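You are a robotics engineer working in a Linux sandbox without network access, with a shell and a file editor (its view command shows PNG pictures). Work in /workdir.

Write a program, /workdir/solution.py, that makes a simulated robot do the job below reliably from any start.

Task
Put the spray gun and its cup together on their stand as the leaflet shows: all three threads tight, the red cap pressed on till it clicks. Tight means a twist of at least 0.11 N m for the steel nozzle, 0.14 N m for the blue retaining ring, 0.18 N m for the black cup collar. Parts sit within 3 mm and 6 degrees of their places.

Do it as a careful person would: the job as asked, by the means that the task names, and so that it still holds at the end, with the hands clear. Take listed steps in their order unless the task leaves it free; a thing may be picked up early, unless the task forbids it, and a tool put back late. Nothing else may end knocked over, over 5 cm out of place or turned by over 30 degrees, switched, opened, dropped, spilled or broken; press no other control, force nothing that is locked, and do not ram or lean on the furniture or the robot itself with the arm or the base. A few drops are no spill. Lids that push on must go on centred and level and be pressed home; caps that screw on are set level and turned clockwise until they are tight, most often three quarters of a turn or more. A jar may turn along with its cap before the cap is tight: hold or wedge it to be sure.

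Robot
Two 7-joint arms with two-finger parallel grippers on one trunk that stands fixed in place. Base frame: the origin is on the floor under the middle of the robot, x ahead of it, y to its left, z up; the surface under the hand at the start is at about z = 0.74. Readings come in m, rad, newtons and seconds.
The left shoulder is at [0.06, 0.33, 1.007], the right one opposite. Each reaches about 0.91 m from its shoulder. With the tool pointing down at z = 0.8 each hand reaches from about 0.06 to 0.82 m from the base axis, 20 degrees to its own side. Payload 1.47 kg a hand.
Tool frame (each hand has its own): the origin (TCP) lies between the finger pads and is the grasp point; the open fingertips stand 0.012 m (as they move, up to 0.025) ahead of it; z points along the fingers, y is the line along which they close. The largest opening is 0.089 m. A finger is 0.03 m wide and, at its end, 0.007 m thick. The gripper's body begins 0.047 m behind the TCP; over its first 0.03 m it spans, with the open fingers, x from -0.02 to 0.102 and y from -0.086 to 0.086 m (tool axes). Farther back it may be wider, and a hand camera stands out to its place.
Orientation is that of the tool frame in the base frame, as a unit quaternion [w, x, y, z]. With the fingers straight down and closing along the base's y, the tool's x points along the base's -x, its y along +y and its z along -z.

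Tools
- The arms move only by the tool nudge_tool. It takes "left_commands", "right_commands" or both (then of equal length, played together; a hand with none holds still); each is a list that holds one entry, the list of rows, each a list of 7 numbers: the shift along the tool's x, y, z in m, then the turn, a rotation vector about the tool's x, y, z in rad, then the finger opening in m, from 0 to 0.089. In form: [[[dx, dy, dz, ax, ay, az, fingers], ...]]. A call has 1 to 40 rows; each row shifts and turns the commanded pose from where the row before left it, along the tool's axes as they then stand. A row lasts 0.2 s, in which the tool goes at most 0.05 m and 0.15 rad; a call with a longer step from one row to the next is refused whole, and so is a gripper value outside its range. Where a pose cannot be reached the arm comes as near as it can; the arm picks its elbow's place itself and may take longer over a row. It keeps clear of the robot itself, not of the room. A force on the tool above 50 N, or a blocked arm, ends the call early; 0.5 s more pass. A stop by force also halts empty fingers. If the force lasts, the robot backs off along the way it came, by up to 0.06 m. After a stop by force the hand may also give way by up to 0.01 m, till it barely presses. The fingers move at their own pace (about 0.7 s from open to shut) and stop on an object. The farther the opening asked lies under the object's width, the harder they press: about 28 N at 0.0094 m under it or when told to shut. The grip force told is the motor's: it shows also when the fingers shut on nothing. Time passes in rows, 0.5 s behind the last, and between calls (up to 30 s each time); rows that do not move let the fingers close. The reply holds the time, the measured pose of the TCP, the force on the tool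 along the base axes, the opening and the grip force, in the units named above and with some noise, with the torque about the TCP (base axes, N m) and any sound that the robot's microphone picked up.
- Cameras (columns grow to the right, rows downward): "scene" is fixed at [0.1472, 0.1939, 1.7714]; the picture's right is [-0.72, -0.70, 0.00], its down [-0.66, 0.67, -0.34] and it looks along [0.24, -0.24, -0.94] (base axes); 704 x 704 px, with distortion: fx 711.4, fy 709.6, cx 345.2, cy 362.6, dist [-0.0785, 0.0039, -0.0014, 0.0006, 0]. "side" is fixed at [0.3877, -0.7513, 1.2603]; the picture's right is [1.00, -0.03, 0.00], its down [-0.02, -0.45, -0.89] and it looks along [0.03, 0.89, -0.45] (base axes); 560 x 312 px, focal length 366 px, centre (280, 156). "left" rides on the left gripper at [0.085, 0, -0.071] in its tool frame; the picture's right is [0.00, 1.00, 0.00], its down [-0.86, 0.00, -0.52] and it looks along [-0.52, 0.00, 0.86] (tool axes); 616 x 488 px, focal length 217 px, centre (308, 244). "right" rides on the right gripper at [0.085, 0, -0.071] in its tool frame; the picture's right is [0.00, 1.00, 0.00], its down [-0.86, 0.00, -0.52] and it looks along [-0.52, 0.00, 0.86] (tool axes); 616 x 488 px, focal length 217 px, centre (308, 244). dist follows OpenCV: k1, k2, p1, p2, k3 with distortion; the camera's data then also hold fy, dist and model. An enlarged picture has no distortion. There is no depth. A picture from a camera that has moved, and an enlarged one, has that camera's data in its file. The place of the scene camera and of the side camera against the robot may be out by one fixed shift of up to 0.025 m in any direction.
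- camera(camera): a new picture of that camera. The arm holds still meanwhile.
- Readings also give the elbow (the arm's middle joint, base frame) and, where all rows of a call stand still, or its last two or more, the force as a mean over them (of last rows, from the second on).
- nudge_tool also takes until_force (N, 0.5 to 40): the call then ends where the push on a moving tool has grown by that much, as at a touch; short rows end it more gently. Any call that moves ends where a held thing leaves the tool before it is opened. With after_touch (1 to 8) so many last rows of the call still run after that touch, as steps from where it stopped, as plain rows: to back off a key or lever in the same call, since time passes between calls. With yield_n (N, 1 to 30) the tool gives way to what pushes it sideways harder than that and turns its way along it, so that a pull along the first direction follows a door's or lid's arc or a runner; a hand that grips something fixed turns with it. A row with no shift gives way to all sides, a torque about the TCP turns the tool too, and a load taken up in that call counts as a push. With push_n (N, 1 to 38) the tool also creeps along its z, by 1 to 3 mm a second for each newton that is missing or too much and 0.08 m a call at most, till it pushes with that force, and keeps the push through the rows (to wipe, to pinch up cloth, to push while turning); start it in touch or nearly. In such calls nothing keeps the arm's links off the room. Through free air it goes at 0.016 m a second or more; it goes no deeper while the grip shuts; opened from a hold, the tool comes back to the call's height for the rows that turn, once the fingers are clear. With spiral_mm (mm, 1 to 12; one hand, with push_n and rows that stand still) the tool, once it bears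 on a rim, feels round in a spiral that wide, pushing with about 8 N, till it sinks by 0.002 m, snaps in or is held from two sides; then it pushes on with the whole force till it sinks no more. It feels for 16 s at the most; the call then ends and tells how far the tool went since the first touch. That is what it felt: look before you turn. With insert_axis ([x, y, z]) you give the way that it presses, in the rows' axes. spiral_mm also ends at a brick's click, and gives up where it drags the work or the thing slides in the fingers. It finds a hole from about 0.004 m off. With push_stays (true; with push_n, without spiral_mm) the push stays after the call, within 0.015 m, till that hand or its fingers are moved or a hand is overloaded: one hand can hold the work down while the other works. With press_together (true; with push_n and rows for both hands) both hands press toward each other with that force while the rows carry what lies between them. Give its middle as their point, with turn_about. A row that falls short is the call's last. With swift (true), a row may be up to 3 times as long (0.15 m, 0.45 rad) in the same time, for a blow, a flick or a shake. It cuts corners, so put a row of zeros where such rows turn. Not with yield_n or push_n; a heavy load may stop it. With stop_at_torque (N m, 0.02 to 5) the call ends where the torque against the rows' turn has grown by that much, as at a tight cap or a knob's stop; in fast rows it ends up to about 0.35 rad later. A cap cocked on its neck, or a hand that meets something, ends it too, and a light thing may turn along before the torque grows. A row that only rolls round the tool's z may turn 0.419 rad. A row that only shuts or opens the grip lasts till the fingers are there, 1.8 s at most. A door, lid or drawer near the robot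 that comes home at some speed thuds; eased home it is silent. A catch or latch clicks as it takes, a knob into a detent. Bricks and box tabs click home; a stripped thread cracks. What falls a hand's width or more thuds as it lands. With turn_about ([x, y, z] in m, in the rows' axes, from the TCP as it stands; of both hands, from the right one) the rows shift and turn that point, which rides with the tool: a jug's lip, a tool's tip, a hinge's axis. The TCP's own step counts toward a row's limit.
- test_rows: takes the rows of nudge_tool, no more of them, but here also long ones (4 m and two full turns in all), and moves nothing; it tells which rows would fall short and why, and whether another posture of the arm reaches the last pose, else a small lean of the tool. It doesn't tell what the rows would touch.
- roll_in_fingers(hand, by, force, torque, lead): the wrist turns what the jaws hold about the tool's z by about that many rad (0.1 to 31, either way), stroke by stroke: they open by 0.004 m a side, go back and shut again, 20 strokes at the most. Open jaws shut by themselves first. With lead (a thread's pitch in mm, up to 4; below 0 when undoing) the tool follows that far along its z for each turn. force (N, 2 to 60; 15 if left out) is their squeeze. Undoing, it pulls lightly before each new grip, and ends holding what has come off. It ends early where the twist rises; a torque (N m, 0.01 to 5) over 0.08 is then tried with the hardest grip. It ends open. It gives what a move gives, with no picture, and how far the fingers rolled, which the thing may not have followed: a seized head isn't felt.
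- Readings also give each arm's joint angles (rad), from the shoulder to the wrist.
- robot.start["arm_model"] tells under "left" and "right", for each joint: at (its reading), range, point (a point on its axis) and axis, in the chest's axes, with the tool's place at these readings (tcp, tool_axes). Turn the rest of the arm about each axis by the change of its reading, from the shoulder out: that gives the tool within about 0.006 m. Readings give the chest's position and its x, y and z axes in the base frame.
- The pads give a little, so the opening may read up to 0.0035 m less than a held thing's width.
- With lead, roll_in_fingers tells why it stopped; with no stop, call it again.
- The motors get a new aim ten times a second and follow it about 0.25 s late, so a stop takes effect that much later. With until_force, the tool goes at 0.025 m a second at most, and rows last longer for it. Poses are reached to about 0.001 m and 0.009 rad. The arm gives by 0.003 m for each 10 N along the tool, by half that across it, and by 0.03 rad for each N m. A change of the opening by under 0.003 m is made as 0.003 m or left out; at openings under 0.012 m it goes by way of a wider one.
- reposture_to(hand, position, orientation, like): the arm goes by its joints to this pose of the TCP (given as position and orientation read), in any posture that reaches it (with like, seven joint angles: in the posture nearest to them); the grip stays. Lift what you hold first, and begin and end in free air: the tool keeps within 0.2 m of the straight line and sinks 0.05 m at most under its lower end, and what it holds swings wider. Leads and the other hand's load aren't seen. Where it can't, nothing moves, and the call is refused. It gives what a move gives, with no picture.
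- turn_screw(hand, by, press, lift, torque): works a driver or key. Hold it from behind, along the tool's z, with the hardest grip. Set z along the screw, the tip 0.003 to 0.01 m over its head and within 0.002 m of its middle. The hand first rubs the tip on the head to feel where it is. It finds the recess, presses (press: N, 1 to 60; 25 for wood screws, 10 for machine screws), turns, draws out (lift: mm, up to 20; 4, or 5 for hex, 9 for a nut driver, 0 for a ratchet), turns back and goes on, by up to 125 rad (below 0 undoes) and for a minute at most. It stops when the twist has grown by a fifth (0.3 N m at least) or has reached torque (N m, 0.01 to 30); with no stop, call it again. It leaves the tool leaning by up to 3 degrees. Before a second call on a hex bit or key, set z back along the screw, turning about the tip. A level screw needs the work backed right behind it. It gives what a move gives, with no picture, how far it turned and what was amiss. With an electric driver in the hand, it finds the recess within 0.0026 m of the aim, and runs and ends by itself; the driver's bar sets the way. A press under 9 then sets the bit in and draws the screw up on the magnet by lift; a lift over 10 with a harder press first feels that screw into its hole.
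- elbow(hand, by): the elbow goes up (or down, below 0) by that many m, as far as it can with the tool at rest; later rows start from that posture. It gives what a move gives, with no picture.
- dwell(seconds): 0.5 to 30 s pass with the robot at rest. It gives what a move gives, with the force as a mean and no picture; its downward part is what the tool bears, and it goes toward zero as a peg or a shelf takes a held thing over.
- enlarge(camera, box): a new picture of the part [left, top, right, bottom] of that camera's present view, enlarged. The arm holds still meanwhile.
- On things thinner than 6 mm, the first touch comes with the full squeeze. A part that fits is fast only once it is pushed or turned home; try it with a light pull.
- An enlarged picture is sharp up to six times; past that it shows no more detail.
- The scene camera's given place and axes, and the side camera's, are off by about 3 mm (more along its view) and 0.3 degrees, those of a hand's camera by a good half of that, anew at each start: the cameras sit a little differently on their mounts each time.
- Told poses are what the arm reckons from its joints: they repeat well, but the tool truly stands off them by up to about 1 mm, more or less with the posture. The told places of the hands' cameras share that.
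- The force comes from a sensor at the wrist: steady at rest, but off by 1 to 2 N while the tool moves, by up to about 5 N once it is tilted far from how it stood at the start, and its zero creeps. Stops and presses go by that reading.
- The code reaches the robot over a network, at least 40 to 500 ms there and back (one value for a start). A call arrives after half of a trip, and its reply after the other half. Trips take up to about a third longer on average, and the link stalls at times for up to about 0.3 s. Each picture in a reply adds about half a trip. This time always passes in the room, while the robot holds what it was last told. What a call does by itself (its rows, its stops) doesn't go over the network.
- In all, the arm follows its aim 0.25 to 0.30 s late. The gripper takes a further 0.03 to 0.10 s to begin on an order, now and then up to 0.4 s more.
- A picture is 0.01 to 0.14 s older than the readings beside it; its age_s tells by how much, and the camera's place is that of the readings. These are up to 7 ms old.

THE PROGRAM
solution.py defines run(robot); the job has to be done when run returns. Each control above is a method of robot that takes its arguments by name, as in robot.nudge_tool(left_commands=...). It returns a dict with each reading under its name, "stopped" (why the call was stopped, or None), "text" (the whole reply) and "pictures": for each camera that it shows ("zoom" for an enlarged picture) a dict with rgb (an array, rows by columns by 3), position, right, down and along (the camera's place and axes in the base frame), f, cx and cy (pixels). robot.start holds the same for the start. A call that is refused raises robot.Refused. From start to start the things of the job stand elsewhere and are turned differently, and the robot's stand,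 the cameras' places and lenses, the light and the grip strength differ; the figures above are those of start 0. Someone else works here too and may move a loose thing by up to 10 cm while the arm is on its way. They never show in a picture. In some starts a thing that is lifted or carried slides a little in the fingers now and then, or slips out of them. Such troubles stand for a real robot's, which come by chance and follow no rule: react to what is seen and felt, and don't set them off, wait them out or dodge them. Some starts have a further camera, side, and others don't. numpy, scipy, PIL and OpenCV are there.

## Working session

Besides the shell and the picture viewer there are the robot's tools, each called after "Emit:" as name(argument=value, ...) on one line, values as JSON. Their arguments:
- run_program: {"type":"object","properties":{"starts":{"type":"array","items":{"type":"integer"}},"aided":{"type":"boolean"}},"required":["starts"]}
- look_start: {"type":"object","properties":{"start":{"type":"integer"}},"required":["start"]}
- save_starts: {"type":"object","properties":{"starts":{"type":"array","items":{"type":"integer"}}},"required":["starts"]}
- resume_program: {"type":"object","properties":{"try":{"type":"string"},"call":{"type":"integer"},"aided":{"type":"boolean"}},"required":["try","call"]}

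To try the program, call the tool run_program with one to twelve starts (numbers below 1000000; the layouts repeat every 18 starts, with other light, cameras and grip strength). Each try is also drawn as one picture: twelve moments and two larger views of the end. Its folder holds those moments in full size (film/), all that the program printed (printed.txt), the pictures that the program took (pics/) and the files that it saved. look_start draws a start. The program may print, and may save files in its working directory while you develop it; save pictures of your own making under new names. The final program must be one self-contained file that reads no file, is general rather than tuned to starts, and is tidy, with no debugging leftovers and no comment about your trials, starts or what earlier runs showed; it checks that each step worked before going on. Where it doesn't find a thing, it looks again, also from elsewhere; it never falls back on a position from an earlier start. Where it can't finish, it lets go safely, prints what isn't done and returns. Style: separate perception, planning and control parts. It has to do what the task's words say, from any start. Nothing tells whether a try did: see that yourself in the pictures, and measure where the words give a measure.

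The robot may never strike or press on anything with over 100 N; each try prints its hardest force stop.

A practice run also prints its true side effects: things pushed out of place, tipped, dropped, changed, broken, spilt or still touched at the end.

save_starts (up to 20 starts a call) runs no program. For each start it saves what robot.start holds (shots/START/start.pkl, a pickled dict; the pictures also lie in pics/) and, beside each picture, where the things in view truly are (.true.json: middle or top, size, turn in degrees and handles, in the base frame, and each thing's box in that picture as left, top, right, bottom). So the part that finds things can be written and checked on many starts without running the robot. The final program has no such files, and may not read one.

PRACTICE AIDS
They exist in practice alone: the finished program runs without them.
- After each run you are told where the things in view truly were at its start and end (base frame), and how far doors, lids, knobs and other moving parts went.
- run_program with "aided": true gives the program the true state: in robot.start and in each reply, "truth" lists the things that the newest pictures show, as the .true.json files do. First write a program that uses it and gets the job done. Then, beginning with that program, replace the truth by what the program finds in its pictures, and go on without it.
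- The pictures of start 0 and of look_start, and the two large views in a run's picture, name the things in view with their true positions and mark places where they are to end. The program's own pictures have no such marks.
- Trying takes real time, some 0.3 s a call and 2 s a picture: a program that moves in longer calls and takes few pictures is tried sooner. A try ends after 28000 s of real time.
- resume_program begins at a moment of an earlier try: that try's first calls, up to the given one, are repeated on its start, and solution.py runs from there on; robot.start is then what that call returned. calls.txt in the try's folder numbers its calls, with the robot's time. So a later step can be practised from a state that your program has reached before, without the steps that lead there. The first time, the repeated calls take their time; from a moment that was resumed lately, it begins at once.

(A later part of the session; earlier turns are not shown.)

```bash
cd /workdir; sed -n 1,300p src/m_job.py
```

```text
# =============================================================================
# Control: moving about the bench and keeping track of it
# =============================================================================

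SURVEY_PLACES = {"left": (0.49, 0.22, 1.15), "right": (0.49, -0.14, 1.15)}
SURVEY_SHIFTS = ((0, 0, 0), (0.04, 0.04, 0), (0.06, -0.04, 0), (-0.03, 0.02, 0))
INSPECTION_ROLLS = (1.2, np.pi, 2 * np.pi - 1.2)
PARKING_PLACES = {"left": (0.33, 0.42, 1.08), "right": (0.33, -0.42, 1.08)}


@dataclass
class Load:
    """A part in a hand."""

    arm: Arm
    part: Part
    gripped: Pose           # the part's pose in the tool's frame as the fingers closed
    width: float
    marks: Marks = None
    slide: float = 0.0

    @property
    def held(self):
        return self.gripped * Pose(-UP * self.slide)

    @property
    def tips(self):
        return self.held.inward([0, 0, fingertip_lead(self.width)])[2]

    @property
    def pose(self):
        return self.arm.pose * self.held

    def tool_for(self, pose):
        return pose * self.held.inverse()

    def look(self):
        return self.arm.look_at(self.pose.outward(self.part.middle), self.part.size + 0.008)


class Station:
    """Both arms at the bench: they look it over, fetch parts and set them down."""

    def __init__(self, robot):
        self.link = Link(robot)
        self.arms = [Arm(self.link, side) for side in ("left", "right")]
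        self.reaches = [arm.reach for arm in self.arms]
        self.survey_shifts = cycle(SURVEY_SHIFTS)
        self.bench = None
        self.homes = {}         # the gun and the seat, as each arm reckons them
        self.load = None
        self.doubted = {}       # parts that may not stand upright, with the places where they were last

    # ---- moving about ----

    def cross(self, arm, goal, hang=0.025):
        """Go to a pose by way of the travel height."""
        level = TRAVEL + hang
        if arm.pose.origin[2] < level - 5 * MM:
            arm.move(arm.reach.drawn_in(arm.pose.at_height(level)))
        arm.raise_elbow()
        over = [arm.reach.drawn_in(goal.at_height(level))] if goal.origin[2] < level - 5 * MM else []
        arm.move(*over, goal)

    def hover(self, arm, point, roll):
        self.cross(arm, arm.reach.drawn_in(arm.reach.pose([*point[:2], TRAVEL + 0.025], roll)))

    def park(self, arm):
        place = PARKING_PLACES[arm.side]
        if norm(arm.pose.origin - place) > 0.02:
            self.cross(arm, arm.reach.pose(place, np.clip(arm.roll, ROLLS[0], ROLLS[-1])))

    def other(self, arm):
        return self.arms[arm is self.arms[0]]

    # ---- looking the bench over ----

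    def overviews(self):
        """A picture of the whole bench from each hand; each time from other places."""
        shift = next(self.survey_shifts)
        for arm in sorted(self.arms, key=lambda arm: arm.pose.origin[2]):
            self.cross(arm, Pose(SURVEY_PLACES[arm.side], TOOL_DOWN).shifted(shift))
        return [Overview(arm.tiles()) for arm in self.arms]

    def calibrate(self, arm, overview):
        """Find the camera's error on its mount, and the gun and the seat, by looking at them from all round."""
        self.park(self.other(arm))
        gun, seat = self.bench.home("gun"), self.bench.home("seat")
        views = [(overview, 0), (overview, 1)]
        rolls = np.linspace(0.6, 2 * np.pi - 0.6, 4)
        for roll in rolls if arm.roll < np.pi else rolls[::-1]:
            self.hover(arm, (gun + seat) / 2, roll)
            views += [(arm.look_at(gun - 0.01 * UP, 0.03), 0), (arm.look_at(seat, 0.045), 1)]
        result = calibrate(views, [(GUN_HEAD, gun), (CUP_SEAT, seat)])
        if result is None:
            raise Trouble("the views of the stand do not agree")
        arm.mount_error, (gun, seat) = result
        self.homes[arm] = {"gun": gun, "seat": seat}

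    def map_bench(self):
        overviews = self.overviews()
        stand = find_stand(overviews)
        if stand is None:
            raise Trouble("the stand was not found")
        self.bench = Bench(stand)
        for arm, overview in zip(self.arms, overviews):
            self.calibrate(arm, overview)
            overview.camera = overview.corrected(arm.mount_error)
        gun, seat = (np.mean([self.homes[arm][name] for arm in self.arms], axis=0) for name in ("gun", "seat"))
        self.bench.stand = Pose(gun * [1, 1, 0], turn(UP * np.arctan2(*(seat - gun)[1::-1])))
        self.bench.survey(overviews, LEAFLET_ORDER)
        if len(self.bench.loose) < len(LEAFLET_ORDER):
            self.survey()

    def survey(self):
        self.bench.survey(self.overviews(), [part for part in LEAFLET_ORDER if not self.bench.is_on_stand(part)])

    # ---- fetching a part ----

    def plan_grasp(self, part, foot, upright_only=False):
        return plan_grasp(part, foot, self.bench.home(part.home), self.bench.obstacles(part), self.reaches,
                          [arm.roll for arm in self.arms], upright_only)

    def sight(self, arm, part, views, slack):
        """Add a close view of a loose part and correct its place by it."""
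        foot = self.bench.loose.pop(part).origin
        views.append(arm.look_at(foot + part.middle, part.size + slack))
        heights = set(np.round([foot[2], BENCH, BENCH + part.perch, self.bench.surface_at(foot)], 4))
        fit = measure_part(views, part, Pose(foot), slack, heights, self.bench.solids_near(foot))
        if fit is None:
            raise Trouble(f"the {part.name} is not where it was")
        self.bench.loose[part] = fit.pose
        return fit.pose.origin

    def arm_with(self, reach):
        return self.arms[self.reaches.index(reach)]

    def take(self, part, grasp=None):
        """Pick a loose part up and lift it to the travel height."""
        foot = self.bench.loose[part].origin
        grasp = grasp or self.with_room(part, foot, lambda: self.plan_grasp(part, foot))
        arm = self.arm_with(grasp.reach)
        self.park(self.other(arm))
        arm.asked_opening = grasp.opening
        self.cross(arm, grasp.gate(foot))
        views = []
        arm.move(grasp.near(self.sight(arm, part, views, 0.012)))
        foot = self.sight(arm, part, views, 0.004)
        self.close_on(arm, grasp, Pose(foot, turn(UP * horn_heading(views, Pose(foot))) if part is AIR_CAP else None))
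        del self.bench.loose[part]
        arm.move(arm.pose.shifted(UP * 0.015), grasp.near(foot).shifted(UP * 0.005), grasp.gate(foot))

    def with_room(self, part, point, plan):
        """Plan a hold on a part; if there is no room for the fingers, set the loose parts next to it aside."""
        gaps = {other: norm((pose.origin - point)[:2]) - other.shape.radius - part.size
                for other, pose in self.bench.loose.items() if other is not part}
        hold = plan()
        for other in sorted(gaps, key=gaps.get):
            grasp = hold is None and gaps[other] < 0.03 and self.plan_grasp(other, self.bench.loose[other].origin)
            if grasp:
                self.take(other, grasp)
                self.set_aside()
                hold = plan()
        if hold is None:
            raise Trouble(f"there is no room for the fingers at the {part.name}")
        return hold

    def close_on(self, arm, grasp, pose):
        """Go down round a part from the near pose and grip it."""
        part, foot = grasp.part, pose.origin
        arm.settle(grasp.near(foot), 1.5 * MM)
        if not arm.feel(grasp.holding(foot), 8, 5 * MM):
            arm.settle(grasp.holding(foot), (0.35 if part.twist else 0.6) * MM)
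        if norm(arm.pose.origin - grasp.holding(foot).origin) < 2 * MM:
            arm.set_opening(part.width - SQUEEZE)
        if not (arm.grips and part.fits_between(arm.opening)):
            arm.set_opening(grasp.opening)
            arm.move(grasp.near(foot))
            raise Trouble(f"the fingers did not close on the {part.name}")
        self.load = Load(arm, part, arm.pose.inverse() * pose, part.width)
        self.load.gripped.origin[1] = 0
        self.load.marks = Marks(self.load.look(), part.shape, self.load.pose)

    def check_grip(self):
        if not (self.load.arm.grips and self.load.part.fits_between(self.load.arm.opening)):
            raise Trouble(f"the {self.load.part.name} has slipped")

    def follow_slide(self):
        """See how far the held part has slid down in the fingers."""
        self.check_grip()
        slide, match = self.load.marks.slide(self.load.look())
        if match < 0.22:
            raise Trouble(f"the {self.load.part.name} has turned in the fingers")
        self.load.slide = slide if abs(slide) > 0.8 * MM else 0.0

    def regrip(self):
        """Take a part that has slid, and that now bears on something, at the usual height again."""
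        arm, part = self.load.arm, self.load.part
        if self.load.slide > 1.5 * MM:
            arm.set_opening(part.width + 2 * FINGER_GAP)
            arm.settle(arm.pose.shifted(-UP * self.load.slide))
            arm.set_opening(part.width - SQUEEZE)
            self.load.slide = 0.0

    # ---- setting it down ----

    def carry(self, pose):
        hang = max(self.load.arm.pose.origin[2] - self.load.pose.origin[2], 0.025)
        self.cross(self.load.arm, self.load.tool_for(pose), hang)

    def let_go(self):
        """Open the hand and draw it clear of the part."""
        arm, part = self.load.arm, self.load.part
        arm.set_opening(part.width + 2 * FINGER_GAP)
        self.load = None
        arm.back_off(part.shape.height - part.tips + 0.016)

    def set_aside(self):
        """Put the held part down on a free place of the bench, on its foot if the hand can turn it so far."""
        load, arm, part = self.load, self.load.arm, self.load.part
        release = plan_release(part, load.held, load.width)
        obstacles = self.bench.obstacles()
        for spot in free_spots(part, self.bench, arm.reach):
            tool = plan_setting_down(part, load.held, release, spot, obstacles, arm.reach, arm.roll)
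            if tool and self.plan_grasp(part, spot, upright_only=True):
                break
        else:
            raise Trouble(f"there is no free place for the {part.name}")
        self.cross(arm, tool.shifted(UP * 0.025), max(release.height, 0.025))
        arm.feel(tool.shifted(-UP * 0.005), 3)
        arm.set_opening(release.opening)
        if release.stands:
            self.bench.loose[part] = Pose([*load.pose.origin[:2], BENCH])
        else:
            self.doubted[part] = spot
        self.load = None
        arm.move(arm.reach.drawn_in(arm.pose.shifted(UP * (part.shape.height + 0.02))))

    def empty_hand(self):
        """Put down what a hand holds after trouble; whether held or lost, it may have tipped."""
        if self.load:
            part, place = self.load.part, self.load.pose.origin
            self.bench.loose.pop(part, None)
            self.doubted[part] = place
            if self.load.arm.grips:
                self.set_aside()
            self.load = None

    # ---- standing a fallen part up ----

    def inspect(self, part, places):
        """The pose of a part that is near one of some places, in whatever attitude."""
        for place in places:
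            arm = min(self.arms, key=lambda arm: norm(arm.reach.shoulder - place))
            self.park(self.other(arm))
            arm.asked_opening, views = 0.03, []
            for roll in INSPECTION_ROLLS[::1 if arm.roll < np.pi else -1]:
                self.hover(arm, place, roll)
                views.append(arm.look_at(place * [1, 1, 0] + UP * (BENCH + part.size), part.size + 0.03))
            fit = fit_anyhow(views, part, place, 0.02, self.bench.solids_near(place, part))
            if fit.support > 0.15:
                self.bench.forget_clutter(fit.pose.outward(part.middle), part.size + 0.012)
                return fit.pose
        raise Trouble(f"the {part.name} was not found")

    def pinch(self, part, pose):
        """Grip a fallen part and lift it off the bench."""
        middle = pose.outward(part.middle)
        reach, tool, pinch = self.with_room(
            part, middle, lambda: plan_pinch(part, pose, self.bench.obstacles(), self.reaches))
        arm, above = self.arm_with(reach), tool.shifted(way_up(tool) * (2 * part.size + 0.01))
        self.park(self.other(arm))
        arm.asked_opening = pinch.opening
        self.cross(arm, reach.drawn_in(above))
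        arm.settle(tool.shifted(way_up(tool) * 0.02))
        if not arm.feel(tool, 4, 4 * MM):
            arm.settle(tool, 0.6 * MM)
        if norm(arm.pose.origin - tool.origin) < 3 * MM:
            arm.set_opening(pinch.width - SQUEEZE)
        if arm.grips and abs(arm.opening - pinch.width) < 0.004:
            self.load = Load(arm, part, arm.pose.inverse() * pose, pinch.width)
        else:
            arm.set_opening(pinch.opening)
        arm.move(reach.drawn_in(above))
        if self.load is None:
            raise Trouble(f"the fingers did not close on the fallen {part.name}")

    def stand_up(self, part):
        """Find a lost or doubted part and, if it has tipped, turn it back onto its foot."""
        places = self.bench.places_to_search(part, self.doubted.get(part, self.bench.home(part.home)))
        self.bench.loose.pop(part, None)
        for _ in range(4):
            pose = self.inspect(part, places)
            self.doubted[part] = pose.origin
            if pose.tilt < 0.09 and (part.reversible or pose.axes[2, 2] > 0):
                self.bench.loose[part] = Pose(pose.outward(part.middle) - part.middle)
            else:
                self.pinch(part, pose)
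```

```bash
cd /workdir; sed -n 300,600p src/m_job.py
```

```text
                self.pinch(part, pose)
                self.set_aside()
            if part in self.bench.loose:
                del self.doubted[part]
                return
            places = [self.doubted[part]]
        raise Trouble(f"the {part.name} does not stand")


# =============================================================================
# Control: the job
# =============================================================================

ATTEMPTS = 7
COLLAR_STROKE = 1.8


def persist(step, recover=lambda again: None):
    """Do a step; after trouble, recover and do it again, a few times."""
    for attempt in range(ATTEMPTS):
        try:
            if attempt:
                recover(attempt > 1)
            return step()
        except Trouble as trouble:
            if attempt == ATTEMPTS - 1:
                raise
            print(f"Trying again: {trouble}.")


class Job(Station):
    """Puts the parts together."""

    def __init__(self, robot):
        super().__init__(robot)
        self.to_do = [f"fit the {part.name}" for part in LEAFLET_ORDER]

    def assemble(self):
        persist(self.map_bench)
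        for part in LEAFLET_ORDER:
            self.install(part)
            self.to_do.pop(0)

    def install(self, part):
        self.survey_shifts = cycle(SURVEY_SHIFTS)
        persist(lambda: self.fit(part), lambda again: self.recover(part, again))
        if part is AIR_CAP:
            persist(self.align_horns)
        if part is COLLAR:
            persist(self.tighten_collar)

    def recover(self, part, again):
        """Empty the hand and look the bench over; a part that gives trouble again gets a closer look."""
        self.empty_hand()
        self.survey()
        if again and part in self.bench.loose and not self.bench.is_on_stand(part):
            self.doubted.setdefault(part, self.bench.loose[part].origin)

    def retire(self):
        """Put down what is still held and draw both hands clear."""
        for step in [self.empty_hand] + [lambda arm=arm: self.park(arm) for arm in self.arms]:
            try:
                step()
            except Trouble as trouble:
                print(f"While clearing up: {trouble}.")

    # ---- bringing a part to its place ----

    def fetch(self, part):
        """Take a part in such a way that the hand can fit it; returns the pose in which it goes to its place."""
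        for _ in range(2):
            if part in self.doubted or part not in self.bench.loose:
                self.stand_up(part)
            self.take(part)
            place = self.plan_fitting()
            if place:
                return place
            self.set_aside()
        raise Trouble(f"the hand does not reach the place of the {part.name}")

    def fit(self, part):
        place = self.fetch(part)
        arm = self.load.arm
        self.carry(place.at_height(self.bench.top_at(part.home) + 0.010))
        self.follow_slide()
        self.link.sounds.clear()
        self.lower(place)
        finishes = {NOZZLE: self.screw_on_gun, RING: self.screw_on_gun, COLLAR: self.run_collar_down, RED_CAP: self.press_on}
        if part in finishes:
            self.regrip()
        finishes.get(part, self.let_go)()
        self.confirm(arm, part)
        self.bench.fitted.append(part)

    def plan_fitting(self):
        """The pose in which the held part goes to its place; None if the hand cannot bring it there as it holds it."""
        arm, part = self.load.arm, self.load.part
        if arm.pose.tilt > 0.05:
            return None
        foot = self.homes[arm][part.home] + UP * max(part.rest, part.room - self.load.tips)
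        options = {"sweep": COLLAR_STROKE} if part is COLLAR else {}
        if part is AIR_CAP:
            options = {"headings": self.bench.stand_heading + np.array([0, np.pi])}
        rise = self.bench.top_at(part.home) + 0.010 - foot[2]
        return plan_placing(part, self.load.held, foot, self.bench.obstacles(), arm.reach, arm.roll, rise, **options)

    def lower(self, place):
        """Lower the held part, which hangs over its place, till it bears on what takes it or the fingers have no room."""
        load, arm, part = self.load, self.load.arm, self.load.part
        home = self.homes[arm][part.home][2]
        bears = home + (part.entry if part.twist else part.rest)
        arm.settle(load.tool_for(place.at_height(self.bench.top_at(part.home) + 0.004)))
        for _ in range(3):
            lowest = home + part.room - load.tips
            if arm.feel(load.tool_for(place.at_height(max(bears - 0.003, lowest))), 5):
                self.follow_slide()
            self.check_grip()
            if load.pose.origin[2] < max(bears, lowest) + 0.0025:
                return
            arm.play(arm.still(3), push_n=6, spiral_mm=3)
            place = load.pose
        raise Trouble(f"the {part.name} does not go on")

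    def confirm(self, arm, part):
        """See that a part sits in its place, if need be from several sides. The needle's height shows the spring's."""
        if part is SPRING:
            return
        place = Pose(self.homes[arm][part.home] + UP * part.rest)
        for roll in (None, 1.5, np.pi, 4.8):
            if roll:
                self.hover(arm, place.origin, roll)
            view = arm.look_at(place.outward(part.middle), max(part.size + 0.012, 0.03))
            rise, support = height_on_axis(view, part, place, self.bench.solids_near(place.origin))
            if support > 0.4 and abs(rise) < 3.3 * MM:
                return
        if support > 0.5:
            self.bench.loose[part] = place.shifted(UP * rise)
        raise Trouble(f"the {part.name} does not sit in its place")

    def align_horns(self):
        """Turn the air cap on the gun till its horns lie along the stand."""
        self.load = None
        grasp = self.plan_grasp(AIR_CAP, self.bench.place_of(AIR_CAP).origin, upright_only=True)
        if grasp is None:
            raise Trouble("there is no room for the fingers at the air cap")
        arm = self.arm_with(grasp.reach)
        place = Pose(self.homes[arm]["gun"] + UP * AIR_CAP.rest)
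        self.park(self.other(arm))
        arm.asked_opening = grasp.opening
        self.cross(arm, grasp.near(place.origin))
        for _ in range(4):
            view = arm.look_at(place.outward(AIR_CAP.middle), 0.03)
            error = wrap(horn_heading([view], place) - self.bench.stand_heading, np.pi)
            if abs(error) < np.radians(2.5):
                return
            self.close_on(arm, grasp, place)
            arm.move(Pose(place.origin, turn(-UP * error)) * Pose(-place.origin) * arm.pose)
            self.let_go()
        raise Trouble("the air cap's horns do not lie along the stand")

    # ---- the threads on the gun ----

    def roll_on(self, angle, torque):
        """Turn the held part in the fingers; tells how far, and whether the twist rose to the torque."""
        arm = self.load.arm
        reply = self.link.call("roll_in_fingers", hand=arm.side, by=angle, force=20, lead=PITCH / MM, torque=torque)
        arm.asked_opening = self.load.part.width + 2 * FINGER_GAP
        return reply["fingers rolled"], "torque asked" in (reply["stopped"] or "")

    def screw_on_gun(self):
        arm, part = self.load.arm, self.load.part
        turned, tight = 0.0, False
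        for _ in range(4):
            rolled, tight = self.roll_on(max(THREAD_TURN + 2 - turned, 2), 1.3 * part.twist)
            turned += rolled
            if tight:
                break
        for _ in range(2):
            tight |= self.roll_on(0.6, 1.9 * part.twist)[1]
        if not tight or turned < THREAD_TURN - 3:
            self.link.call("roll_in_fingers", hand=arm.side, by=-turned - 1, force=20, lead=-PITCH / MM)
            arm.set_opening(part.width - SQUEEZE)
            raise Trouble(f"the {part.name} did not screw home")
        self.let_go()

    # ---- the collar ----

    def run_collar_down(self):
        """Spin the collar down its thread, pressing a little so that the cup stays behind."""
        def rows(count, opening, advance=0.0, angle=0.0):
            return [[0, 0, advance / count, 0, 0, angle / count, opening]] * count

        arm, press, lead = self.load.arm, 0.002, PITCH * COLLAR_STROKE / (2 * np.pi)
        shut, clear = COLLAR.width - 0.007, COLLAR.width + 0.008
        forth = rows(1, shut) + rows(1, shut, press) + rows(6, shut, angle=COLLAR_STROKE) + rows(1, shut, lead - press)
        back = rows(1, shut) + rows(1, clear) + rows(5, clear, angle=-COLLAR_STROKE) + rows(1, clear)
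        for stroke in range(int(THREAD_TURN / COLLAR_STROKE) + 2):
            if arm.play(back + forth if stroke else forth):
                break
        self.let_go()

    def tighten_collar(self):
        """One hand holds the cup while the other turns the collar tight."""
        holder, turner = sorted(self.arms, key=lambda arm: -norm(arm.reach.shoulder - self.bench.home("seat")))
        hold = plan_cup_hold(self.bench.stand, self.homes[holder]["seat"])
        before = hold.shifted(-hold.axes[:, 2] * 0.055)
        self.park(turner)
        holder.asked_opening = CUP.width + 0.018
        upright = Pose(before.at_height(1.0).origin, tool_axes(heading_and_lean(hold.axes)[0]))
        self.cross(holder, holder.reach.drawn_in(upright))
        holder.move(before.at_height(0.95), before)
        try:
            if holder.feel(hold, 6, 5 * MM):
                raise Trouble("the fingers met something at the cup")
            holder.set_opening(CUP.width - 0.008)
            self.turn_collar(turner, holder, hold)
        finally:
            holder.set_opening(CUP.width + 0.018)
            holder.move(before, before.at_height(0.95))
            self.park(holder)

    def turn_collar(self, turner, holder, hold):
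        collar = self.homes[turner]["seat"] + UP * COLLAR.rest
        grips = [plan_collar_hold(hold, collar, angle) for angle in np.arange(-0.35, 0.36, 0.07)]
        above = grips[0].shifted(-grips[0].axes[:, 2] * 0.045)
        turner.asked_opening = COLLAR.width + 0.010
        self.cross(turner, above)
        try:
            if turner.feel(grips[0], 6, 5 * MM):
                raise Trouble("the fingers met something at the collar")
            if not any(self.collar_stroke(turner, holder, grips) for _ in range(12)):
                raise Trouble("the collar did not get tight")
        finally:
            turner.set_opening(COLLAR.width + 0.010)
            turner.move(above)
            self.park(turner)

    def collar_stroke(self, turner, holder, grips):
        """Turn the collar through the grips step by step; tells whether both wrists felt it get tight."""
        turner.asked_opening = COLLAR.width + 0.010
        turner.play(turner.still(2))
        turner.move(grips[0])
        unloaded, twists = turner.twist - holder.twist, [0.0]
        turner.set_opening(0)
        for grip, next_grip in zip(grips, grips[1:]):
            move = grip.inverse() * next_grip
            turner.play([[*move.origin.tolist(), *turn_vector(move.axes).tolist(), 0]])
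            twists.append((turner.twist - holder.twist - unloaded) / 2)
            if min(twists[-2:]) > 1.6 * COLLAR.twist:
                return True
        return False

    # ---- the red cap ----

    def push_till_click(self, arm, forces):
        for force in forces:
            if not self.link.heard_click:
                arm.play(arm.still(8), push_n=force)
        return self.link.heard_click

    def press_on(self):
        """Press the cap till it clicks: first in the grip and, if that is too weak, with the fingertips on its top."""
        arm, cap = self.load.arm, self.load.pose
        arm.set_opening(0)
        clicked = self.push_till_click(arm, (11, 14))
        self.let_go()
        if not clicked:
            arm.set_opening(0)
            on_top = Pose(cap.origin + UP * (RED_CAP.shape.height + fingertip_lead(0)), arm.pose.axes)
            arm.move(on_top.shifted(UP * 0.006))
            arm.feel(on_top.shifted(-UP * 0.003), 4)
            clicked = self.push_till_click(arm, (18, 25, 32))
            arm.back_off(0.015)
        if not clicked:
            self.bench.loose[RED_CAP] = Pose(cap.origin)
            raise Trouble("the red cap did not click")


def run(robot):
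    job = Job(robot)
    try:
        job.assemble()
    except Trouble as trouble:
        print(f"Giving up: {trouble}.")
    job.retire()
    print(f"Not done: {', '.join(job.to_do)}." if job.to_do else "The gun and its cup are assembled.")
```

```bash
cd /workdir; cat devlog.py ex11.py ex12.py build.sh lg.sh mkresume.py; ls runs | tail -30
```

```text
import pickle, time, base64
np.set_printoptions(precision=2, suppress=True, linewidth=200)
NCALL = [0]; LINK = [None]
def mm(x): return np.round(np.asarray(x) * 1000, 1).tolist()
LOG = open('log.txt', 'w')
def log(*a): print('[%d]' % NCALL[0], *a, flush=True, file=LOG)
def dump(name, v):
    cv2.imwrite(name + '.jpg', np.ascontiguousarray(np.clip(v.rgb, 0, 255).astype('uint8')[:, :, ::-1]), [1, 97])
    pickle.dump(dict(pic={k: x for k, x in v.picture.items() if k != 'rgb'}, tool=(v.tool.origin, v.tool.axes), opening=v.opening, camera=(v.camera.origin, v.camera.axes), truth=LINK[0].readings.get('truth')), open(name + '.pkl', 'wb'))
_call = Link.call
TRACE = open('trace.txt', 'w')
def call(self, control, **k):
    LINK[0] = self
    r = _call(self, control, **k); NCALL[0] += 1
    t = r.get('text', ''); side = k.get('hand') or k.get('camera') or ('left' if 'left_commands' in k else 'right'); R = self.readings; side = 'left' if side == 'scene' else side
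    print(NCALL[0], R['clock'], control, side, mm(R[side + '_position']), 'w', R[side + '_gripper_width'], R[side + '_finger_force'], 'F', R[side + '_contact_force'], 'T', R[side + '_torque'], 'J', R[side + '_joint angles'], file=TRACE, flush=True)
    if control not in ('enlarge', 'nudge_tool', 'camera', 'elbow') or 'short' in t or r.get('stopped') and 'as much as was asked' not in r['stopped'] or 'heard' in t or 'spiral_mm' in k or 'push_n' in k:
        log('   ', control, side, '|', ' '.join(l for l in t.split('\n') if not l.startswith(('left_', 'right_', 'chest', 'truth', 'clock', 'left joints allow', 'right joints allow')))[:500], '| F', R[side + '_contact_force'])
    return r
Link.call = call
_enlarge = Arm.enlarge
def enlarge(self, c, w):
    v = _enlarge(self, c, w); v.name = 'v%03d' % NCALL[0]; dump(v.name, v); return v
Arm.enlarge = enlarge
def truth_of(part):
    for t in LINK[0].readings.get('truth', []):
        if t['name'] == part.name: return t
def tfoot(t): return np.r_[t['centre'][:2], t['foot_top_z'][0]]
_measure = measure_part
def measure_part(views, part, guess, *a):
    f = _measure(views, part, guess, *a); t = truth_of(part)
    log('  measure', part.name, views[-1].name, None if f is None else (mm(f.pose.origin), 'shift', mm(f.pose.origin - guess.origin), round(f.support, 2)), 'true', t and (mm(tfoot(t) - (f.pose if f else guess).origin), t['tilt']))
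    return f
_cal = calibrate
def calibrate(*a):
    r = _cal(*a); log('calibrate', r and (mm(r[0]), mm(r[1]))); return r
_plan = plan_grasp
def plan_grasp(part, foot, home, ob, *a, **k):
    g = _plan(part, foot, home, ob, *a, **k)
    if a[2] and not g: return g
    log('plan', part.name, mm(foot), g and '%s roll %.1f lean %d aside %d room %d' % (g.reach.side, g.reach.roll_of(g.holding(foot)), np.degrees(g.lean) + .5, g.aside * 1000, min(99, 1000 * g.room(foot, nearby(ob, foot, foot[2] + (g.tips - .002 if g.tips < 0 else .002))))), 't', LINK[0].readings['clock'])
    return g
def save_state(job, name, **more):
    b = job.bench
    P = lambda p: p and (p.origin, p.axes)
    pickle.dump(dict(call=NCALL[0], stand=P(b.stand), loose={k.name: P(v) for k, v in b.loose.items()}, fitted=[k.name for k in b.fitted], block=P(b.block),
        sheets=[s.astype('f4') for s in b.sheets], clutter=b.clutter.astype('f4'), first=b.first_tints.astype('f2'), homes=[job.homes[a] for a in job.arms], err=[a.mount_error for a in job.arms],
        asked=[a.asked_opening for a in job.arms], start={k: v for k, v in job.link.start.items() if k in ('arm_model', 'chest position')},
        lens=[{k: v for k, v in a.lens.items() if k != 'rgb'} for a in job.arms], cam=[P(a.camera_in_tool) for a in job.arms], more=more), open('state_%s.pkl' % name, 'wb'))
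    log('state', name)
def load_job(robot, blob):
    import zlib
    s = pickle.loads(zlib.decompress(base64.b64decode(blob))); N = {p.name: p for p in LEAFLET_ORDER}
    class R:
        Refused = robot.Refused
        start = {**robot.start, **s['start'], 'pictures': {side: {**s['lens'][i], 'rgb': np.zeros((488, 616, 3), 'uint8')} for i, side in enumerate(('left', 'right'))}}
        def __getattr__(self, k): return getattr(robot, k)
    job = Job(R()); NCALL[0] = s['call']; LINK[0] = job.link
    for i, a in enumerate(job.arms):
        a.mount_error, a.asked_opening, a.camera_in_tool = s['err'][i], s['asked'][i], Pose(*s['cam'][i]); job.homes[a] = s['homes'][i]
    b = job.bench = Bench(Pose(*s['stand'])); b.loose = {N[k]: Pose(*v) for k, v in s['loose'].items()}; b.fitted = [N[k] for k in s['fitted']]
    b.block = s['block'] and Pose(*s['block']); b.sheets, b.clutter, b.first_tints = s['sheets'], s['clutter'], s['first'].astype('f4')
    return job, s['more']
_slide = Marks.slide
def slide(self, view):
    r = _slide(self, view); L = JOB[0].load; t = truth_of(L.part)
    log('  in hand', L.part.name, view.name, 'w', L.arm.opening, 'slide %.1f match %.2f' % (r[0] * 1000, r[1]), 'true', t and (mm(L.arm.pose.inward(tfoot(t)) - L.gripped.origin), t['tilt']))
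    return r
Marks.slide = slide
JOB = [None]; _init = Job.__init__
def init(self, robot):
    JOB[0] = self; _init(self, robot)
Job.__init__ = init
_height = height_on_axis
def height_on_axis(view, part, place, others):
    r = _height(view, part, place, others); t = truth_of(part)
    log('  fitted', part.name, view.name, 'rise %.1f support %.2f' % (r[0] * 1000, r[1]), 'true', t and (mm(tfoot(t) - place.origin), t['tilt'], t['yaw']), *([truth_of(AIR_CAP) and truth_of(AIR_CAP)['yaw']] if part is RING else []))
    return r
_lower = Job.lower
def lower(self, place):
    try: _lower(self, place)
    finally:
        if self.load: log('  lowered', mm(self.load.pose.origin - self.homes[self.load.arm][self.load.part.home]), 'F', self.load.arm.reading('contact_force'))
Job.lower = lower
_install = Job.install
def install(self, part):
    if part in self.bench.fitted: return
    save_state(self, part.name.split()[-2] + '_' + part.name.split()[-1]); _install(self, part)
Job.install = install
_tighten = Job.tighten_collar
def tighten_collar(self):
    save_state(self, 'tighten'); _tighten(self)
Job.tighten_collar = tighten_collar
_survey = Bench.survey
def survey(self, overviews, parts):
    _survey(self, overviews, parts)
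    log('survey: missing', [p.name for p in parts if p not in self.loose], 'sheets', len(self.sheets), 'clutter', len(self.clutter), 'block', self.block is not None)
Bench.survey = survey
_anyhow = fit_anyhow
def fit_anyhow(views, part, point, reach, others):
    f = _anyhow(views, part, point, reach, others); t = truth_of(part)
    log('  anyhow', part.name, *[v.name for v in views], 'at', mm(point), 'score %.2f sup %.2f tilt %d' % (f.support, support(views, part.shape, f.pose, others), np.degrees(np.arccos(f.pose.axes[2, 2]))), 'mid', mm(f.pose.outward(part.middle)), 'true', t and (mm(t['centre'] - f.pose.outward(part.middle + UP * part.horns / 2)), t['tilt']))
    return f
_pinch = plan_pinch
def plan_pinch(part, pose, ob, reaches):
    t = time.process_time(); r = _pinch(part, pose, ob, reaches)
    pickle.dump((part.name, pose.origin, pose.axes, ob.astype('f4')), open('pinch_%d.pkl' % NCALL[0], 'wb'))
    if r: rel = plan_release(part, r[2].held, r[2].width)
    log('  pinch', r and '%s roll %.1f lean %d slope %d w %.1f bite %.1f cost %.1f release %d stands %s' % (r[0].side, r[0].roll_of(r[1]), np.degrees(r[1].tilt), np.degrees(np.arcsin(r[1].axes[2, 1])), 1000 * r[2].width, 6 / (r[2].cost - rel.cost), r[2].cost, np.degrees(rel.lean), rel.stands), r and mm(r[1].origin), 'cpu %d' % (time.process_time() - t))
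    return r
_aside = Station.set_aside
def set_aside(self):
    L = self.load; v = L.look(); t = truth_of(L.part); log('  held', v.name, 'w', L.arm.opening, 'true', t and (mm(L.arm.pose.inward(t['centre']) - L.held.outward(L.part.middle + UP * L.part.horns / 2)), t['tilt']))
    _aside(self); v = L.arm.look_at(L.pose.origin * [1, 1, 0] + UP * BENCH, 0.06); t = truth_of(L.part)
    log('  set aside', v.name, mm(L.pose.origin), L.arm.reading('joint angles'), 'true', t and (mm(t['centre']), t['tilt']))
Station.set_aside = set_aside
_horn = horn_heading
def horn_heading(views, cap):
    r = _horn(views, cap); t = truth_of(AIR_CAP); log('  horns %.1f' % np.degrees(r), 'true', t and t['yaw'], 'stand %.1f' % np.degrees(JOB[0].bench.stand_heading)); return r
_print = print
def print(*a, **k):
    if 'file' in k: return _print(*a, **k)
    log('PRINT', *a); _print('[%d]' % NCALL[0], *a, **k)
_stroke = Job.collar_stroke
def collar_stroke(self, turner, holder, grips):
    play = turner.play; tw = []
    def p(rows, **k):
        r = play(rows, **k); tw.append((turner.twist, holder.twist)); return r
    turner.play = p
    try: r = _stroke(self, turner, holder, grips)
    finally: del turner.play
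    log('  stroke', tw, 'F', turner.reading('contact_force'), holder.reading('contact_force'), holder.reading('joint angles'))
    return r
Job.collar_stroke = collar_stroke
if 'BLOB' in globals():
    _Job = Job
    def run(robot):
        job, more = load_job(robot, BLOB); job.map_bench = lambda: None
        if 'experiment' in globals(): return experiment(job)
        try: job.assemble()
        except Trouble as trouble: print('Giving up', trouble)
        job.retire()

def run(robot):
    job = Job(robot); job.map_bench()
    rng = np.random.default_rng(int(robot.start['left_position'][0] * 1e5))
    for part in PARTS(rng):
        job.survey_shifts = cycle(SURVEY_SHIFTS)
        try:
            def grab():
                if part in job.doubted or part not in job.bench.loose: job.stand_up(part)
                job.take(part)
            persist(grab, lambda again: job.recover(part, again))
            arm = job.load.arm; gate = arm.pose
            L = job.load
            # let it fall with some tilt
            lean = rng.uniform(0.5, 0.9) * (part is not SPRING) * (0.3 if part is NEEDLE else 1)
            tool = Pose(gate.origin, turn(gate.axes[:, 1] * (lean if abs(arm.roll - np.pi) < 1.5 else -0.7 * lean)) @ arm.reach.pose(gate.origin, arm.roll).axes)
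            arm.move(arm.reach.drawn_in(tool.shifted(-UP * rng.uniform(0.0, 0.06))))
            arm.set_opening(part.width + 0.008); job.link.call('dwell', seconds=1.5)
            job.link.call('camera', camera='scene'); t = truth_of(part)
            log('DROP', part.name, 'from', mm(L.pose.origin), '->', t and (mm(t['centre']), 'tilt', t['tilt']))
        except Trouble as e:
            print('SETUP', part.name, e); job.load = None; continue
        try:
            job.recover(part, False)
            def back():
                if part in job.doubted or part not in job.bench.loose: job.stand_up(part)
                job.take(part); job.set_aside()
            persist(back, lambda again: job.recover(part, again))
            tt = truth_of(part); print('RESULT', part.name, t and t['tilt'], '->', tt and tt['tilt'])
        except Trouble as e:
            print('FAILED', part.name, t and t['tilt'], e); job.load = None
            job.survey()
    job.retire()
def PARTS(rng):
    return [SPRING, NEEDLE] + [LEAFLET_ORDER[i] for i in sorted(rng.choice(np.arange(2, 13), 3, replace=False))]

def run(robot):
    link = Link(robot); arms = [Arm(link, s) for s in ('left', 'right')]
    def go(arm, point, roll, lean=0.0):
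        r = arm.reach; up = r.pose(point, roll).axes; pose = r.drawn_in(Pose(point, turn(up[:, 1] * lean) @ up))
        sg = 1 if arm.side == 'right' else -1
        like = [sg * r.bearing(pose.origin), 0.0, 0.0, 1.6, 0.0, 1.4 - lean, sg * (roll - np.pi)]
        x, y, z, w = Rotation.from_matrix(pose.axes).as_quat(); t = link.readings['clock']
        try:
            rep = link.call('reposture_to', hand=arm.side, position=pose.origin.tolist(), orientation=[w, x, y, z], like=like)
            miss = arm.pose.inverse() * pose
            log(arm.side, point, roll, lean, 'dt %.1f' % (link.readings['clock'] - t), 'miss', mm(miss.origin), '%.3f' % norm(turn_vector(miss.axes)), arm.reading('joint angles'), 'like1 %.2f' % like[0])
        except Trouble as e: log(arm.side, point, roll, lean, e)
    L, R = arms
    go(R, (0.33, -0.42, 1.08), 3.1); go(L, (0.33, 0.42, 1.08), 3.1)
    for a, s in ((L, 1), (R, -1)):
        for p, roll, lean in [((.49, .22 * s, 1.15), .5, 0), ((.55, 0, 1.01), 5.7, 0), ((.55, 0, 1.01), .4, 0), ((.75, -.05 * s, 1.01), 3.1, 0), ((.31, .14 * s, 1.01), 1.2, 0), ((.4, -.2 * s, 1.01), 5, -.5), ((.64, 0, 1.01), np.pi, 1.1)]:
            go(a, p, roll, lean)
        for p, roll in (((.64, -.0, 1.01), np.pi), ((.4, -.11 * s, 1.01), np.pi + .7), ((.6, .2 * s, 1.01), np.pi - .7)):
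            go(a, p, roll, 1.1)
            a.move(a.pose.at_height(.95)); log('  down', a.reading('joint angles'), a.reading('elbow'))
        go(a, (0.33, 0.42 * s, 1.08), 5.5)
#!/bin/bash
# build.sh [dev files...] : joins src into solution.py
cd /workdir; cat src/[a-y]_*.py "$@" > solution.py; python3 -m py_compile solution.py && wc -l solution.py
#!/bin/bash
d=$(ls -d /workdir/runs/$1* | tail -1); cut -c1-${2:-330} $d/log.txt | sed -e 's/the force on the tool changed by as much as was asked; the commanded pose now lies on the row.s line, as far along as the tool got/touch/' -e 's/nudge_tool //'
import sys,pickle,zlib,base64,glob
f=glob.glob(f'/workdir/runs/{sys.argv[1]}*/state_*{sys.argv[2]}.pkl')[0];b=open(f,'rb').read()
open('/workdir/blob.py','w').write('\nBLOB = %r\n'%base64.b64encode(zlib.compress(b)).decode())
print(f,'call',pickle.loads(b)['call'])
025_start6
026_start101
026_start102
026_start103
026_start104
026_start105
026_start106
026_start107
026_start108
027_start109
027_start112
027_start113
027_start115
027_start117
027_start118
027_start120
027_start121
027_start122
027_start123
027_start124
027_start125
028_start130
028_start131
028_start132
028_start133
029_start130
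029_start131
029_start132
029_start133
030_start130
```

```bash
cd /workdir; ./lg.sh 030 220 | grep -v reposture_to; ./lg.sh 030 400 | grep reposture_to | head -3
```

```text
[1] right (0.33, -0.42, 1.08) 3.1 0.0 dt 3.8 miss [0.4, -0.0, 0.3] 0.003 [ 0.03 -0.69 -0.24  2.29 -0.15  1.52  0.13] like1 -0.32
[2] left (0.33, 0.42, 1.08) 3.1 0.0 dt 3.4 miss [0.3, 0.4, -0.6] 0.002 [-0.68 -0.69  0.24  2.29  0.15  1.52 -0.14] like1 -0.32
[3] left (0.49, 0.22, 1.15) 0.5 0 dt 4.0 miss [-0.2, 0.4, 0.1] 0.008 [ 0.   -0.08  0.23  1.6   0.02  1.62  2.62] like1 0.25
[4] left (0.55, 0, 1.01) 5.7 0 dt 6.7 miss [0.2, -0.3, 0.1] 0.005 [ 0.42  0.41  0.23  1.38 -0.1   1.36 -2.5 ] like1 0.59
[5] left (0.55, 0, 1.01) 0.4 0 dt 6.7 miss [0.2, -0.3, -0.1] 0.005 [ 0.72  0.41 -0.18  1.38  0.07  1.36  2.69] like1 0.59
[6] left (0.75, -0.05, 1.01) 3.1 0 dt 3.9 miss [-0.1, -0.1, 0.0] 0.004 [ 0.47  0.78  0.07  0.79 -0.05  1.57  0.06] like1 0.50
[7] left (0.31, 0.14, 1.01) 1.2 0 dt 2.8 miss [0.1, 0.2, -0.2] 0.002 [-0.   -0.66  0.51  2.42  0.32  1.33  1.63] like1 0.65
[8] left (0.4, -0.2, 1.01) 5 -0.5 dt 4.4 miss [-0.4, -0.6, 0.1] 0.004 [ 1.09  0.47  0.11  1.36 -0.56  1.3  -1.52] like1 1.00
[9] left (0.64, 0, 1.01) 3.141592653589793 1.1 dt 2.9 miss [-0.1, 0.1, 0.4] 0.004 [ 0.5   0.3   0.02  2.16  0.02 -0.41 -0.02] like1 0.52
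[10] left (0.64, -0.0, 1.01) 3.141592653589793 1.1 dt 0.9 miss [-0.1, -0.3, 0.2] 0.003 [ 0.51  0.3   0.02  2.16  0.02 -0.41 -0.02] like1 0.52
[11]   down [ 0.5   0.44  0.02  2.17  0.02 -0.56 -0.02] [0.21 0.25 1.25]
[12] left (0.4, -0.11, 1.01) 3.8415926535897933 1.1 dt 3.2 miss [-0.5, 0.1, 0.4] 0.005 [ 0.78 -0.02 -0.08  2.25  1.52  0.79 -2.05] like1 0.91
[13]   down [ 0.77  0.09 -0.08  2.27  1.67  0.8  -2.24] [0.12 0.28 1.29]
[14] left (0.6, 0.2, 1.01) 2.441592653589793 1.1 dt 5.4 miss [0.2, 0.7, -0.3] 0.003 [-1.17 -0.6   1.42  2.31 -0.96  0.26  1.8 ] like1 0.24
[15]   down [-1.32 -0.78  1.56  2.34 -0.98  0.11  1.97] [0.06 0.12 1.22]
[16] left (0.33, 0.42, 1.08) 5.5 0.0 dt 5.5 miss [-0.3, 0.3, -0.2] 0.004 [ 0.05 -0.69 -0.25  2.29 -0.15  1.52 -2.18] like1 -0.32
[17] right (0.49, -0.22, 1.15) 0.5 0 dt 4.0 miss [-0.2, -0.4, 0.6] 0.002 [ 0.38 -0.08 -0.13  1.6  -0.01  1.62 -2.63] like1 0.25
[18] right (0.55, 0, 1.01) 5.7 0 dt 6.7 miss [-0.3, 0.3, 0.3] 0.007 [ 0.65  0.41 -0.07  1.38  0.03  1.36  2.54] like1 0.59
[19] right (0.55, 0, 1.01) 0.4 0 dt 6.8 miss [-0.1, -0.1, 0.2] 0.006 [ 0.3   0.43  0.39  1.38 -0.16  1.36 -2.65] like1 0.59
[20] right (0.75, 0.05, 1.01) 3.1 0 dt 3.8 miss [-0.0, -0.3, 0.0] 0.008 [ 0.53  0.79 -0.05  0.78  0.04  1.58 -0.05] like1 0.50
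[21] right (0.31, -0.14, 1.01) 1.2 0 dt 2.7 miss [-0.2, 0.2, -0.3] 0.004 [ 1.32 -0.67 -0.53  2.42 -0.33  1.34 -1.62] like1 0.65
[22] right (0.4, 0.2, 1.01) 5 -0.5 dt 4.4 miss [0.1, -0.1, 0.4] 0.002 [ 0.96  0.48 -0.18  1.36  0.6   1.31  1.5 ] like1 1.00
[23] right (0.64, 0, 1.01) 3.141592653589793 1.1 dt 2.9 miss [0.2, 0.1, 0.1] 0.001 [ 0.51  0.3   0.01  2.16  0.01 -0.42 -0.01] like1 0.52
[24] right (0.64, -0.0, 1.01) 3.141592653589793 1.1 dt 0.9 miss [0.2, 0.0, -0.0] 0.001 [ 0.51  0.3   0.01  2.16  0.01 -0.42 -0.01] like1 0.52
[25]   down [ 0.51  0.44  0.01  2.17  0.01 -0.57 -0.01] [ 0.21 -0.24  1.25]
[26] right (0.4, 0.11, 1.01) 3.8415926535897933 1.1 dt 3.1 miss [0.6, -0.4, -0.1] 0.002 [-0.49 -0.55  1.42  2.29 -1.06  0.3   1.86] like1 0.91
[27]   down [-0.66 -0.73  1.58  2.32 -1.1   0.15  2.05] [-0.06 -0.17  1.23]
[28] right (0.6, -0.2, 1.01) 2.441592653589793 1.1 dt 5.5 miss [0.3, -0.3, -0.1] 0.004 [ 1.52 -0.21 -1.43  2.26  1.41  0.6  -2.03] like1 0.24
[29]   down [ 1.9  -0.34 -1.78  2.28  1.5   0.49 -2.25] [ 0.14 -0.42  1.28]
[30] right (0.33, -0.42, 1.08) 5.5 0.0 dt 6.0 miss [0.1, -0.3, -0.1] 0.002 [-0.37 -0.66  0.04  2.29  0.02  1.51  2.33] like1 -0.32
[1]     reposture_to right |  | F [-0.3, 0.7, 0.0]
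[2]     reposture_to left |  | F [0.0, 0.1, -0.1]
[3]     reposture_to left |  | F [0.0, 0.1, 0.0]
```

```bash
cd /workdir; ./lg.sh 029_start132 260 | sed -n 1,200p | grep -v "^\[[0-9]*\] state" | awk '/DROP white gasket/{f=1} f' | head -50
```

```text
[209] DROP white gasket from [520.7, 6.0, 880.7] -> ([558.0, 34.0, 741.0], 'tilt', 0)
[222] survey: missing [] sheets 2 clutter 3480 block True
[232]   anyhow white gasket v227 v230 v232 at [559.8, 32.9, 740.0] score 1.03 sup 0.67 tilt 0 mid [559.0, 32.9, 740.6] true ([-1.0, 1.1, 0.4], 0)
[232] plan white gasket [559.0, 32.9, 739.4] right roll 0.6 lean 7 aside -5 room 5 t 532.4
[236]   measure white gasket v236 ([559.1, 33.7, 739.4], 'shift', [0.1, 0.9, 0.0], 0.79) true ([-1.1, 0.3, 0.6], 0)
[238]   measure white gasket v238 ([558.1, 33.8, 739.4], 'shift', [-1.0, 0.1, 0.0], 0.96) true ([-0.1, 0.2, 0.6], 0)
[244] PRINT Trying again: the fingers did not close on the white gasket.
[257] survey: missing [] sheets 2 clutter 5728 block True
[257] plan white gasket [559.4, 35.1, 740.0] right roll 0.6 lean 7 aside -5 room 6 t 597.2
[261]   measure white gasket v261 ([559.5, 33.6, 740.0], 'shift', [0.0, -1.5, 0.0], 0.78) true ([-0.5, 0.4, 0.0], 0)
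[263]   measure white gasket v263 ([558.6, 33.9, 740.0], 'shift', [-0.8, 0.3, 0.0], 0.95) true ([0.4, 0.1, 0.0], 0)
[270] PRINT Trying again: the fingers did not close on the white gasket.
[283] survey: missing [] sheets 1 clutter 6796 block True
[290]   anyhow white gasket v286 v288 v290 at [560.3, 31.9, 740.0] score 1.08 sup 0.82 tilt 2 mid [560.3, 31.9, 741.2] true ([-1.3, 0.1, -0.2], 0)
[290] plan white gasket [560.3, 31.9, 740.0] left roll 5.6 lean 14 aside -5 room 6 t 706.7
[293]   measure white gasket v293 ([560.2, 31.5, 740.0], 'shift', [-0.1, -0.4, 0.0], 0.76) true ([-1.2, 0.5, 0.0], 0)
[295]   measure white gasket v295 ([560.5, 31.7, 740.0], 'shift', [0.3, 0.2, 0.0], 0.96) true ([-1.5, 0.3, 0.0], 0)
[304] PRINT Trying again: the fingers did not close on the white gasket.
[315] survey: missing [] sheets 2 clutter 2475 block True
[323]   anyhow white gasket v319 v321 v323 at [561.2, 30.9, 740.0] score 1.12 sup 0.84 tilt 0 mid [560.2, 30.7, 740.6] true ([-1.2, 0.3, 0.4], 0)
[323] plan white gasket [560.2, 30.7, 739.4] left roll 5.6 lean 14 aside -5 room 6 t 807.7
[327]   measure white gasket v327 ([560.4, 30.4, 739.4], 'shift', [0.3, -0.3, 0.0], 0.79) true ([-1.4, 0.6, 0.6], 0)
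[329]   measure white gasket v329 ([560.8, 30.6, 740.0], 'shift', [0.3, 0.2, 0.6], 0.96) true ([-1.8, 0.4, 0.0], 0)
[339] PRINT Trying again: the fingers did not close on the white gasket.
[350] survey: missing [] sheets 2 clutter 3230 block True
[358]   anyhow white gasket v354 v356 v358 at [562.6, 29.8, 740.0] score 1.09 sup 0.71 tilt 2 mid [561.9, 29.3, 741.3] true ([-0.9, 0.7, -0.3], 0)
[358] plan white gasket [561.9, 29.3, 740.1] right roll 0.6 lean 14 aside -5 room 6 t 910.9
[362]   measure white gasket v362 ([561.2, 30.0, 740.1], 'shift', [-0.7, 0.7, 0.0], 0.82) true ([-0.2, 0.0, -0.1], 0)
[364]   measure white gasket v364 ([560.9, 30.2, 740.0], 'shift', [-0.3, 0.3, -0.1], 0.95) true ([0.1, -0.2, 0.0], 0)
[368] PRINT Trying again: the fingers did not close on the white gasket.
[381] survey: missing [] sheets 2 clutter 5552 block True
[391]   anyhow white gasket v385 v388 v391 at [561.2, 31.0, 740.0] score 1.09 sup 0.81 tilt 0 mid [561.5, 30.2, 740.6] true ([-0.5, -0.2, 0.4], 0)
[391] plan white gasket [561.5, 30.2, 739.4] right roll 0.6 lean 14 aside -5 room 6 t 1012.6
[395]   measure white gasket v395 ([561.6, 30.3, 739.4], 'shift', [0.2, 0.1, 0.0], 0.79) true ([-0.6, -0.3, 0.6], 0)
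[397]   measure white gasket v397 ([561.5, 30.0, 739.4], 'shift', [-0.1, -0.3, 0.0], 0.94) true ([-0.5, -0.0, 0.6], 0)
[406] PRINT Trying again: the fingers did not close on the white gasket.
[418] survey: missing [] sheets 1 clutter 6797 block True
[428]   anyhow white gasket v422 v425 v428 at [562.1, 29.9, 740.0] score 1.11 sup 0.77 tilt 0 mid [561.9, 29.6, 740.6] true ([-0.9, 0.4, 0.4], 0)
[428] plan white gasket [561.9, 29.6, 739.4] right roll 0.6 lean 14 aside -5 room 6 t 1117.1
[432]   measure white gasket v432 ([562.3, 29.5, 739.4], 'shift', [0.4, -0.1, 0.0], 0.79) true ([-1.3, 0.5, 0.6], 0)
[434]   measure white gasket v434 ([561.5, 29.9, 739.4], 'shift', [-0.7, 0.4, 0.0], 0.93) true ([-0.5, 0.1, 0.6], 0)
[440]     right | stopped in row 3 (right hand): the held thing left the tool; the commanded pose is now the measured one | F [-0.3, -1.3, 1.7]
[442] PRINT FAILED white gasket 0 the fingers did not close on the white gasket
[455] survey: missing [] sheets 2 clutter 2392 block True
[455] plan white cup liner [505.1, 329.6, 740.0] left roll 5.9 lean 0 aside 0 room 70 t 1190.2
[460]   measure white cup liner v460 ([505.5, 329.2, 740.0], 'shift', [0.5, -0.5, 0.0], 0.54) true ([-0.5, -0.2, 0.0], 0)
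[462]   measure white cup liner v462 ([505.3, 329.0, 740.0], 'shift', [-0.3, -0.2, 0.0], 0.55) true ([-0.3, 0.0, 0.0], 0)
[472]     left | heard: thud | F [-1.2, -0.6, 1.8]
[473]     dwell right |  | F [0.0, -0.8, -0.3]
[474] DROP white cup liner from [532.8, 341.9, 934.3] -> ([478.0, 555.0, 771.0], 'tilt', 0)
```

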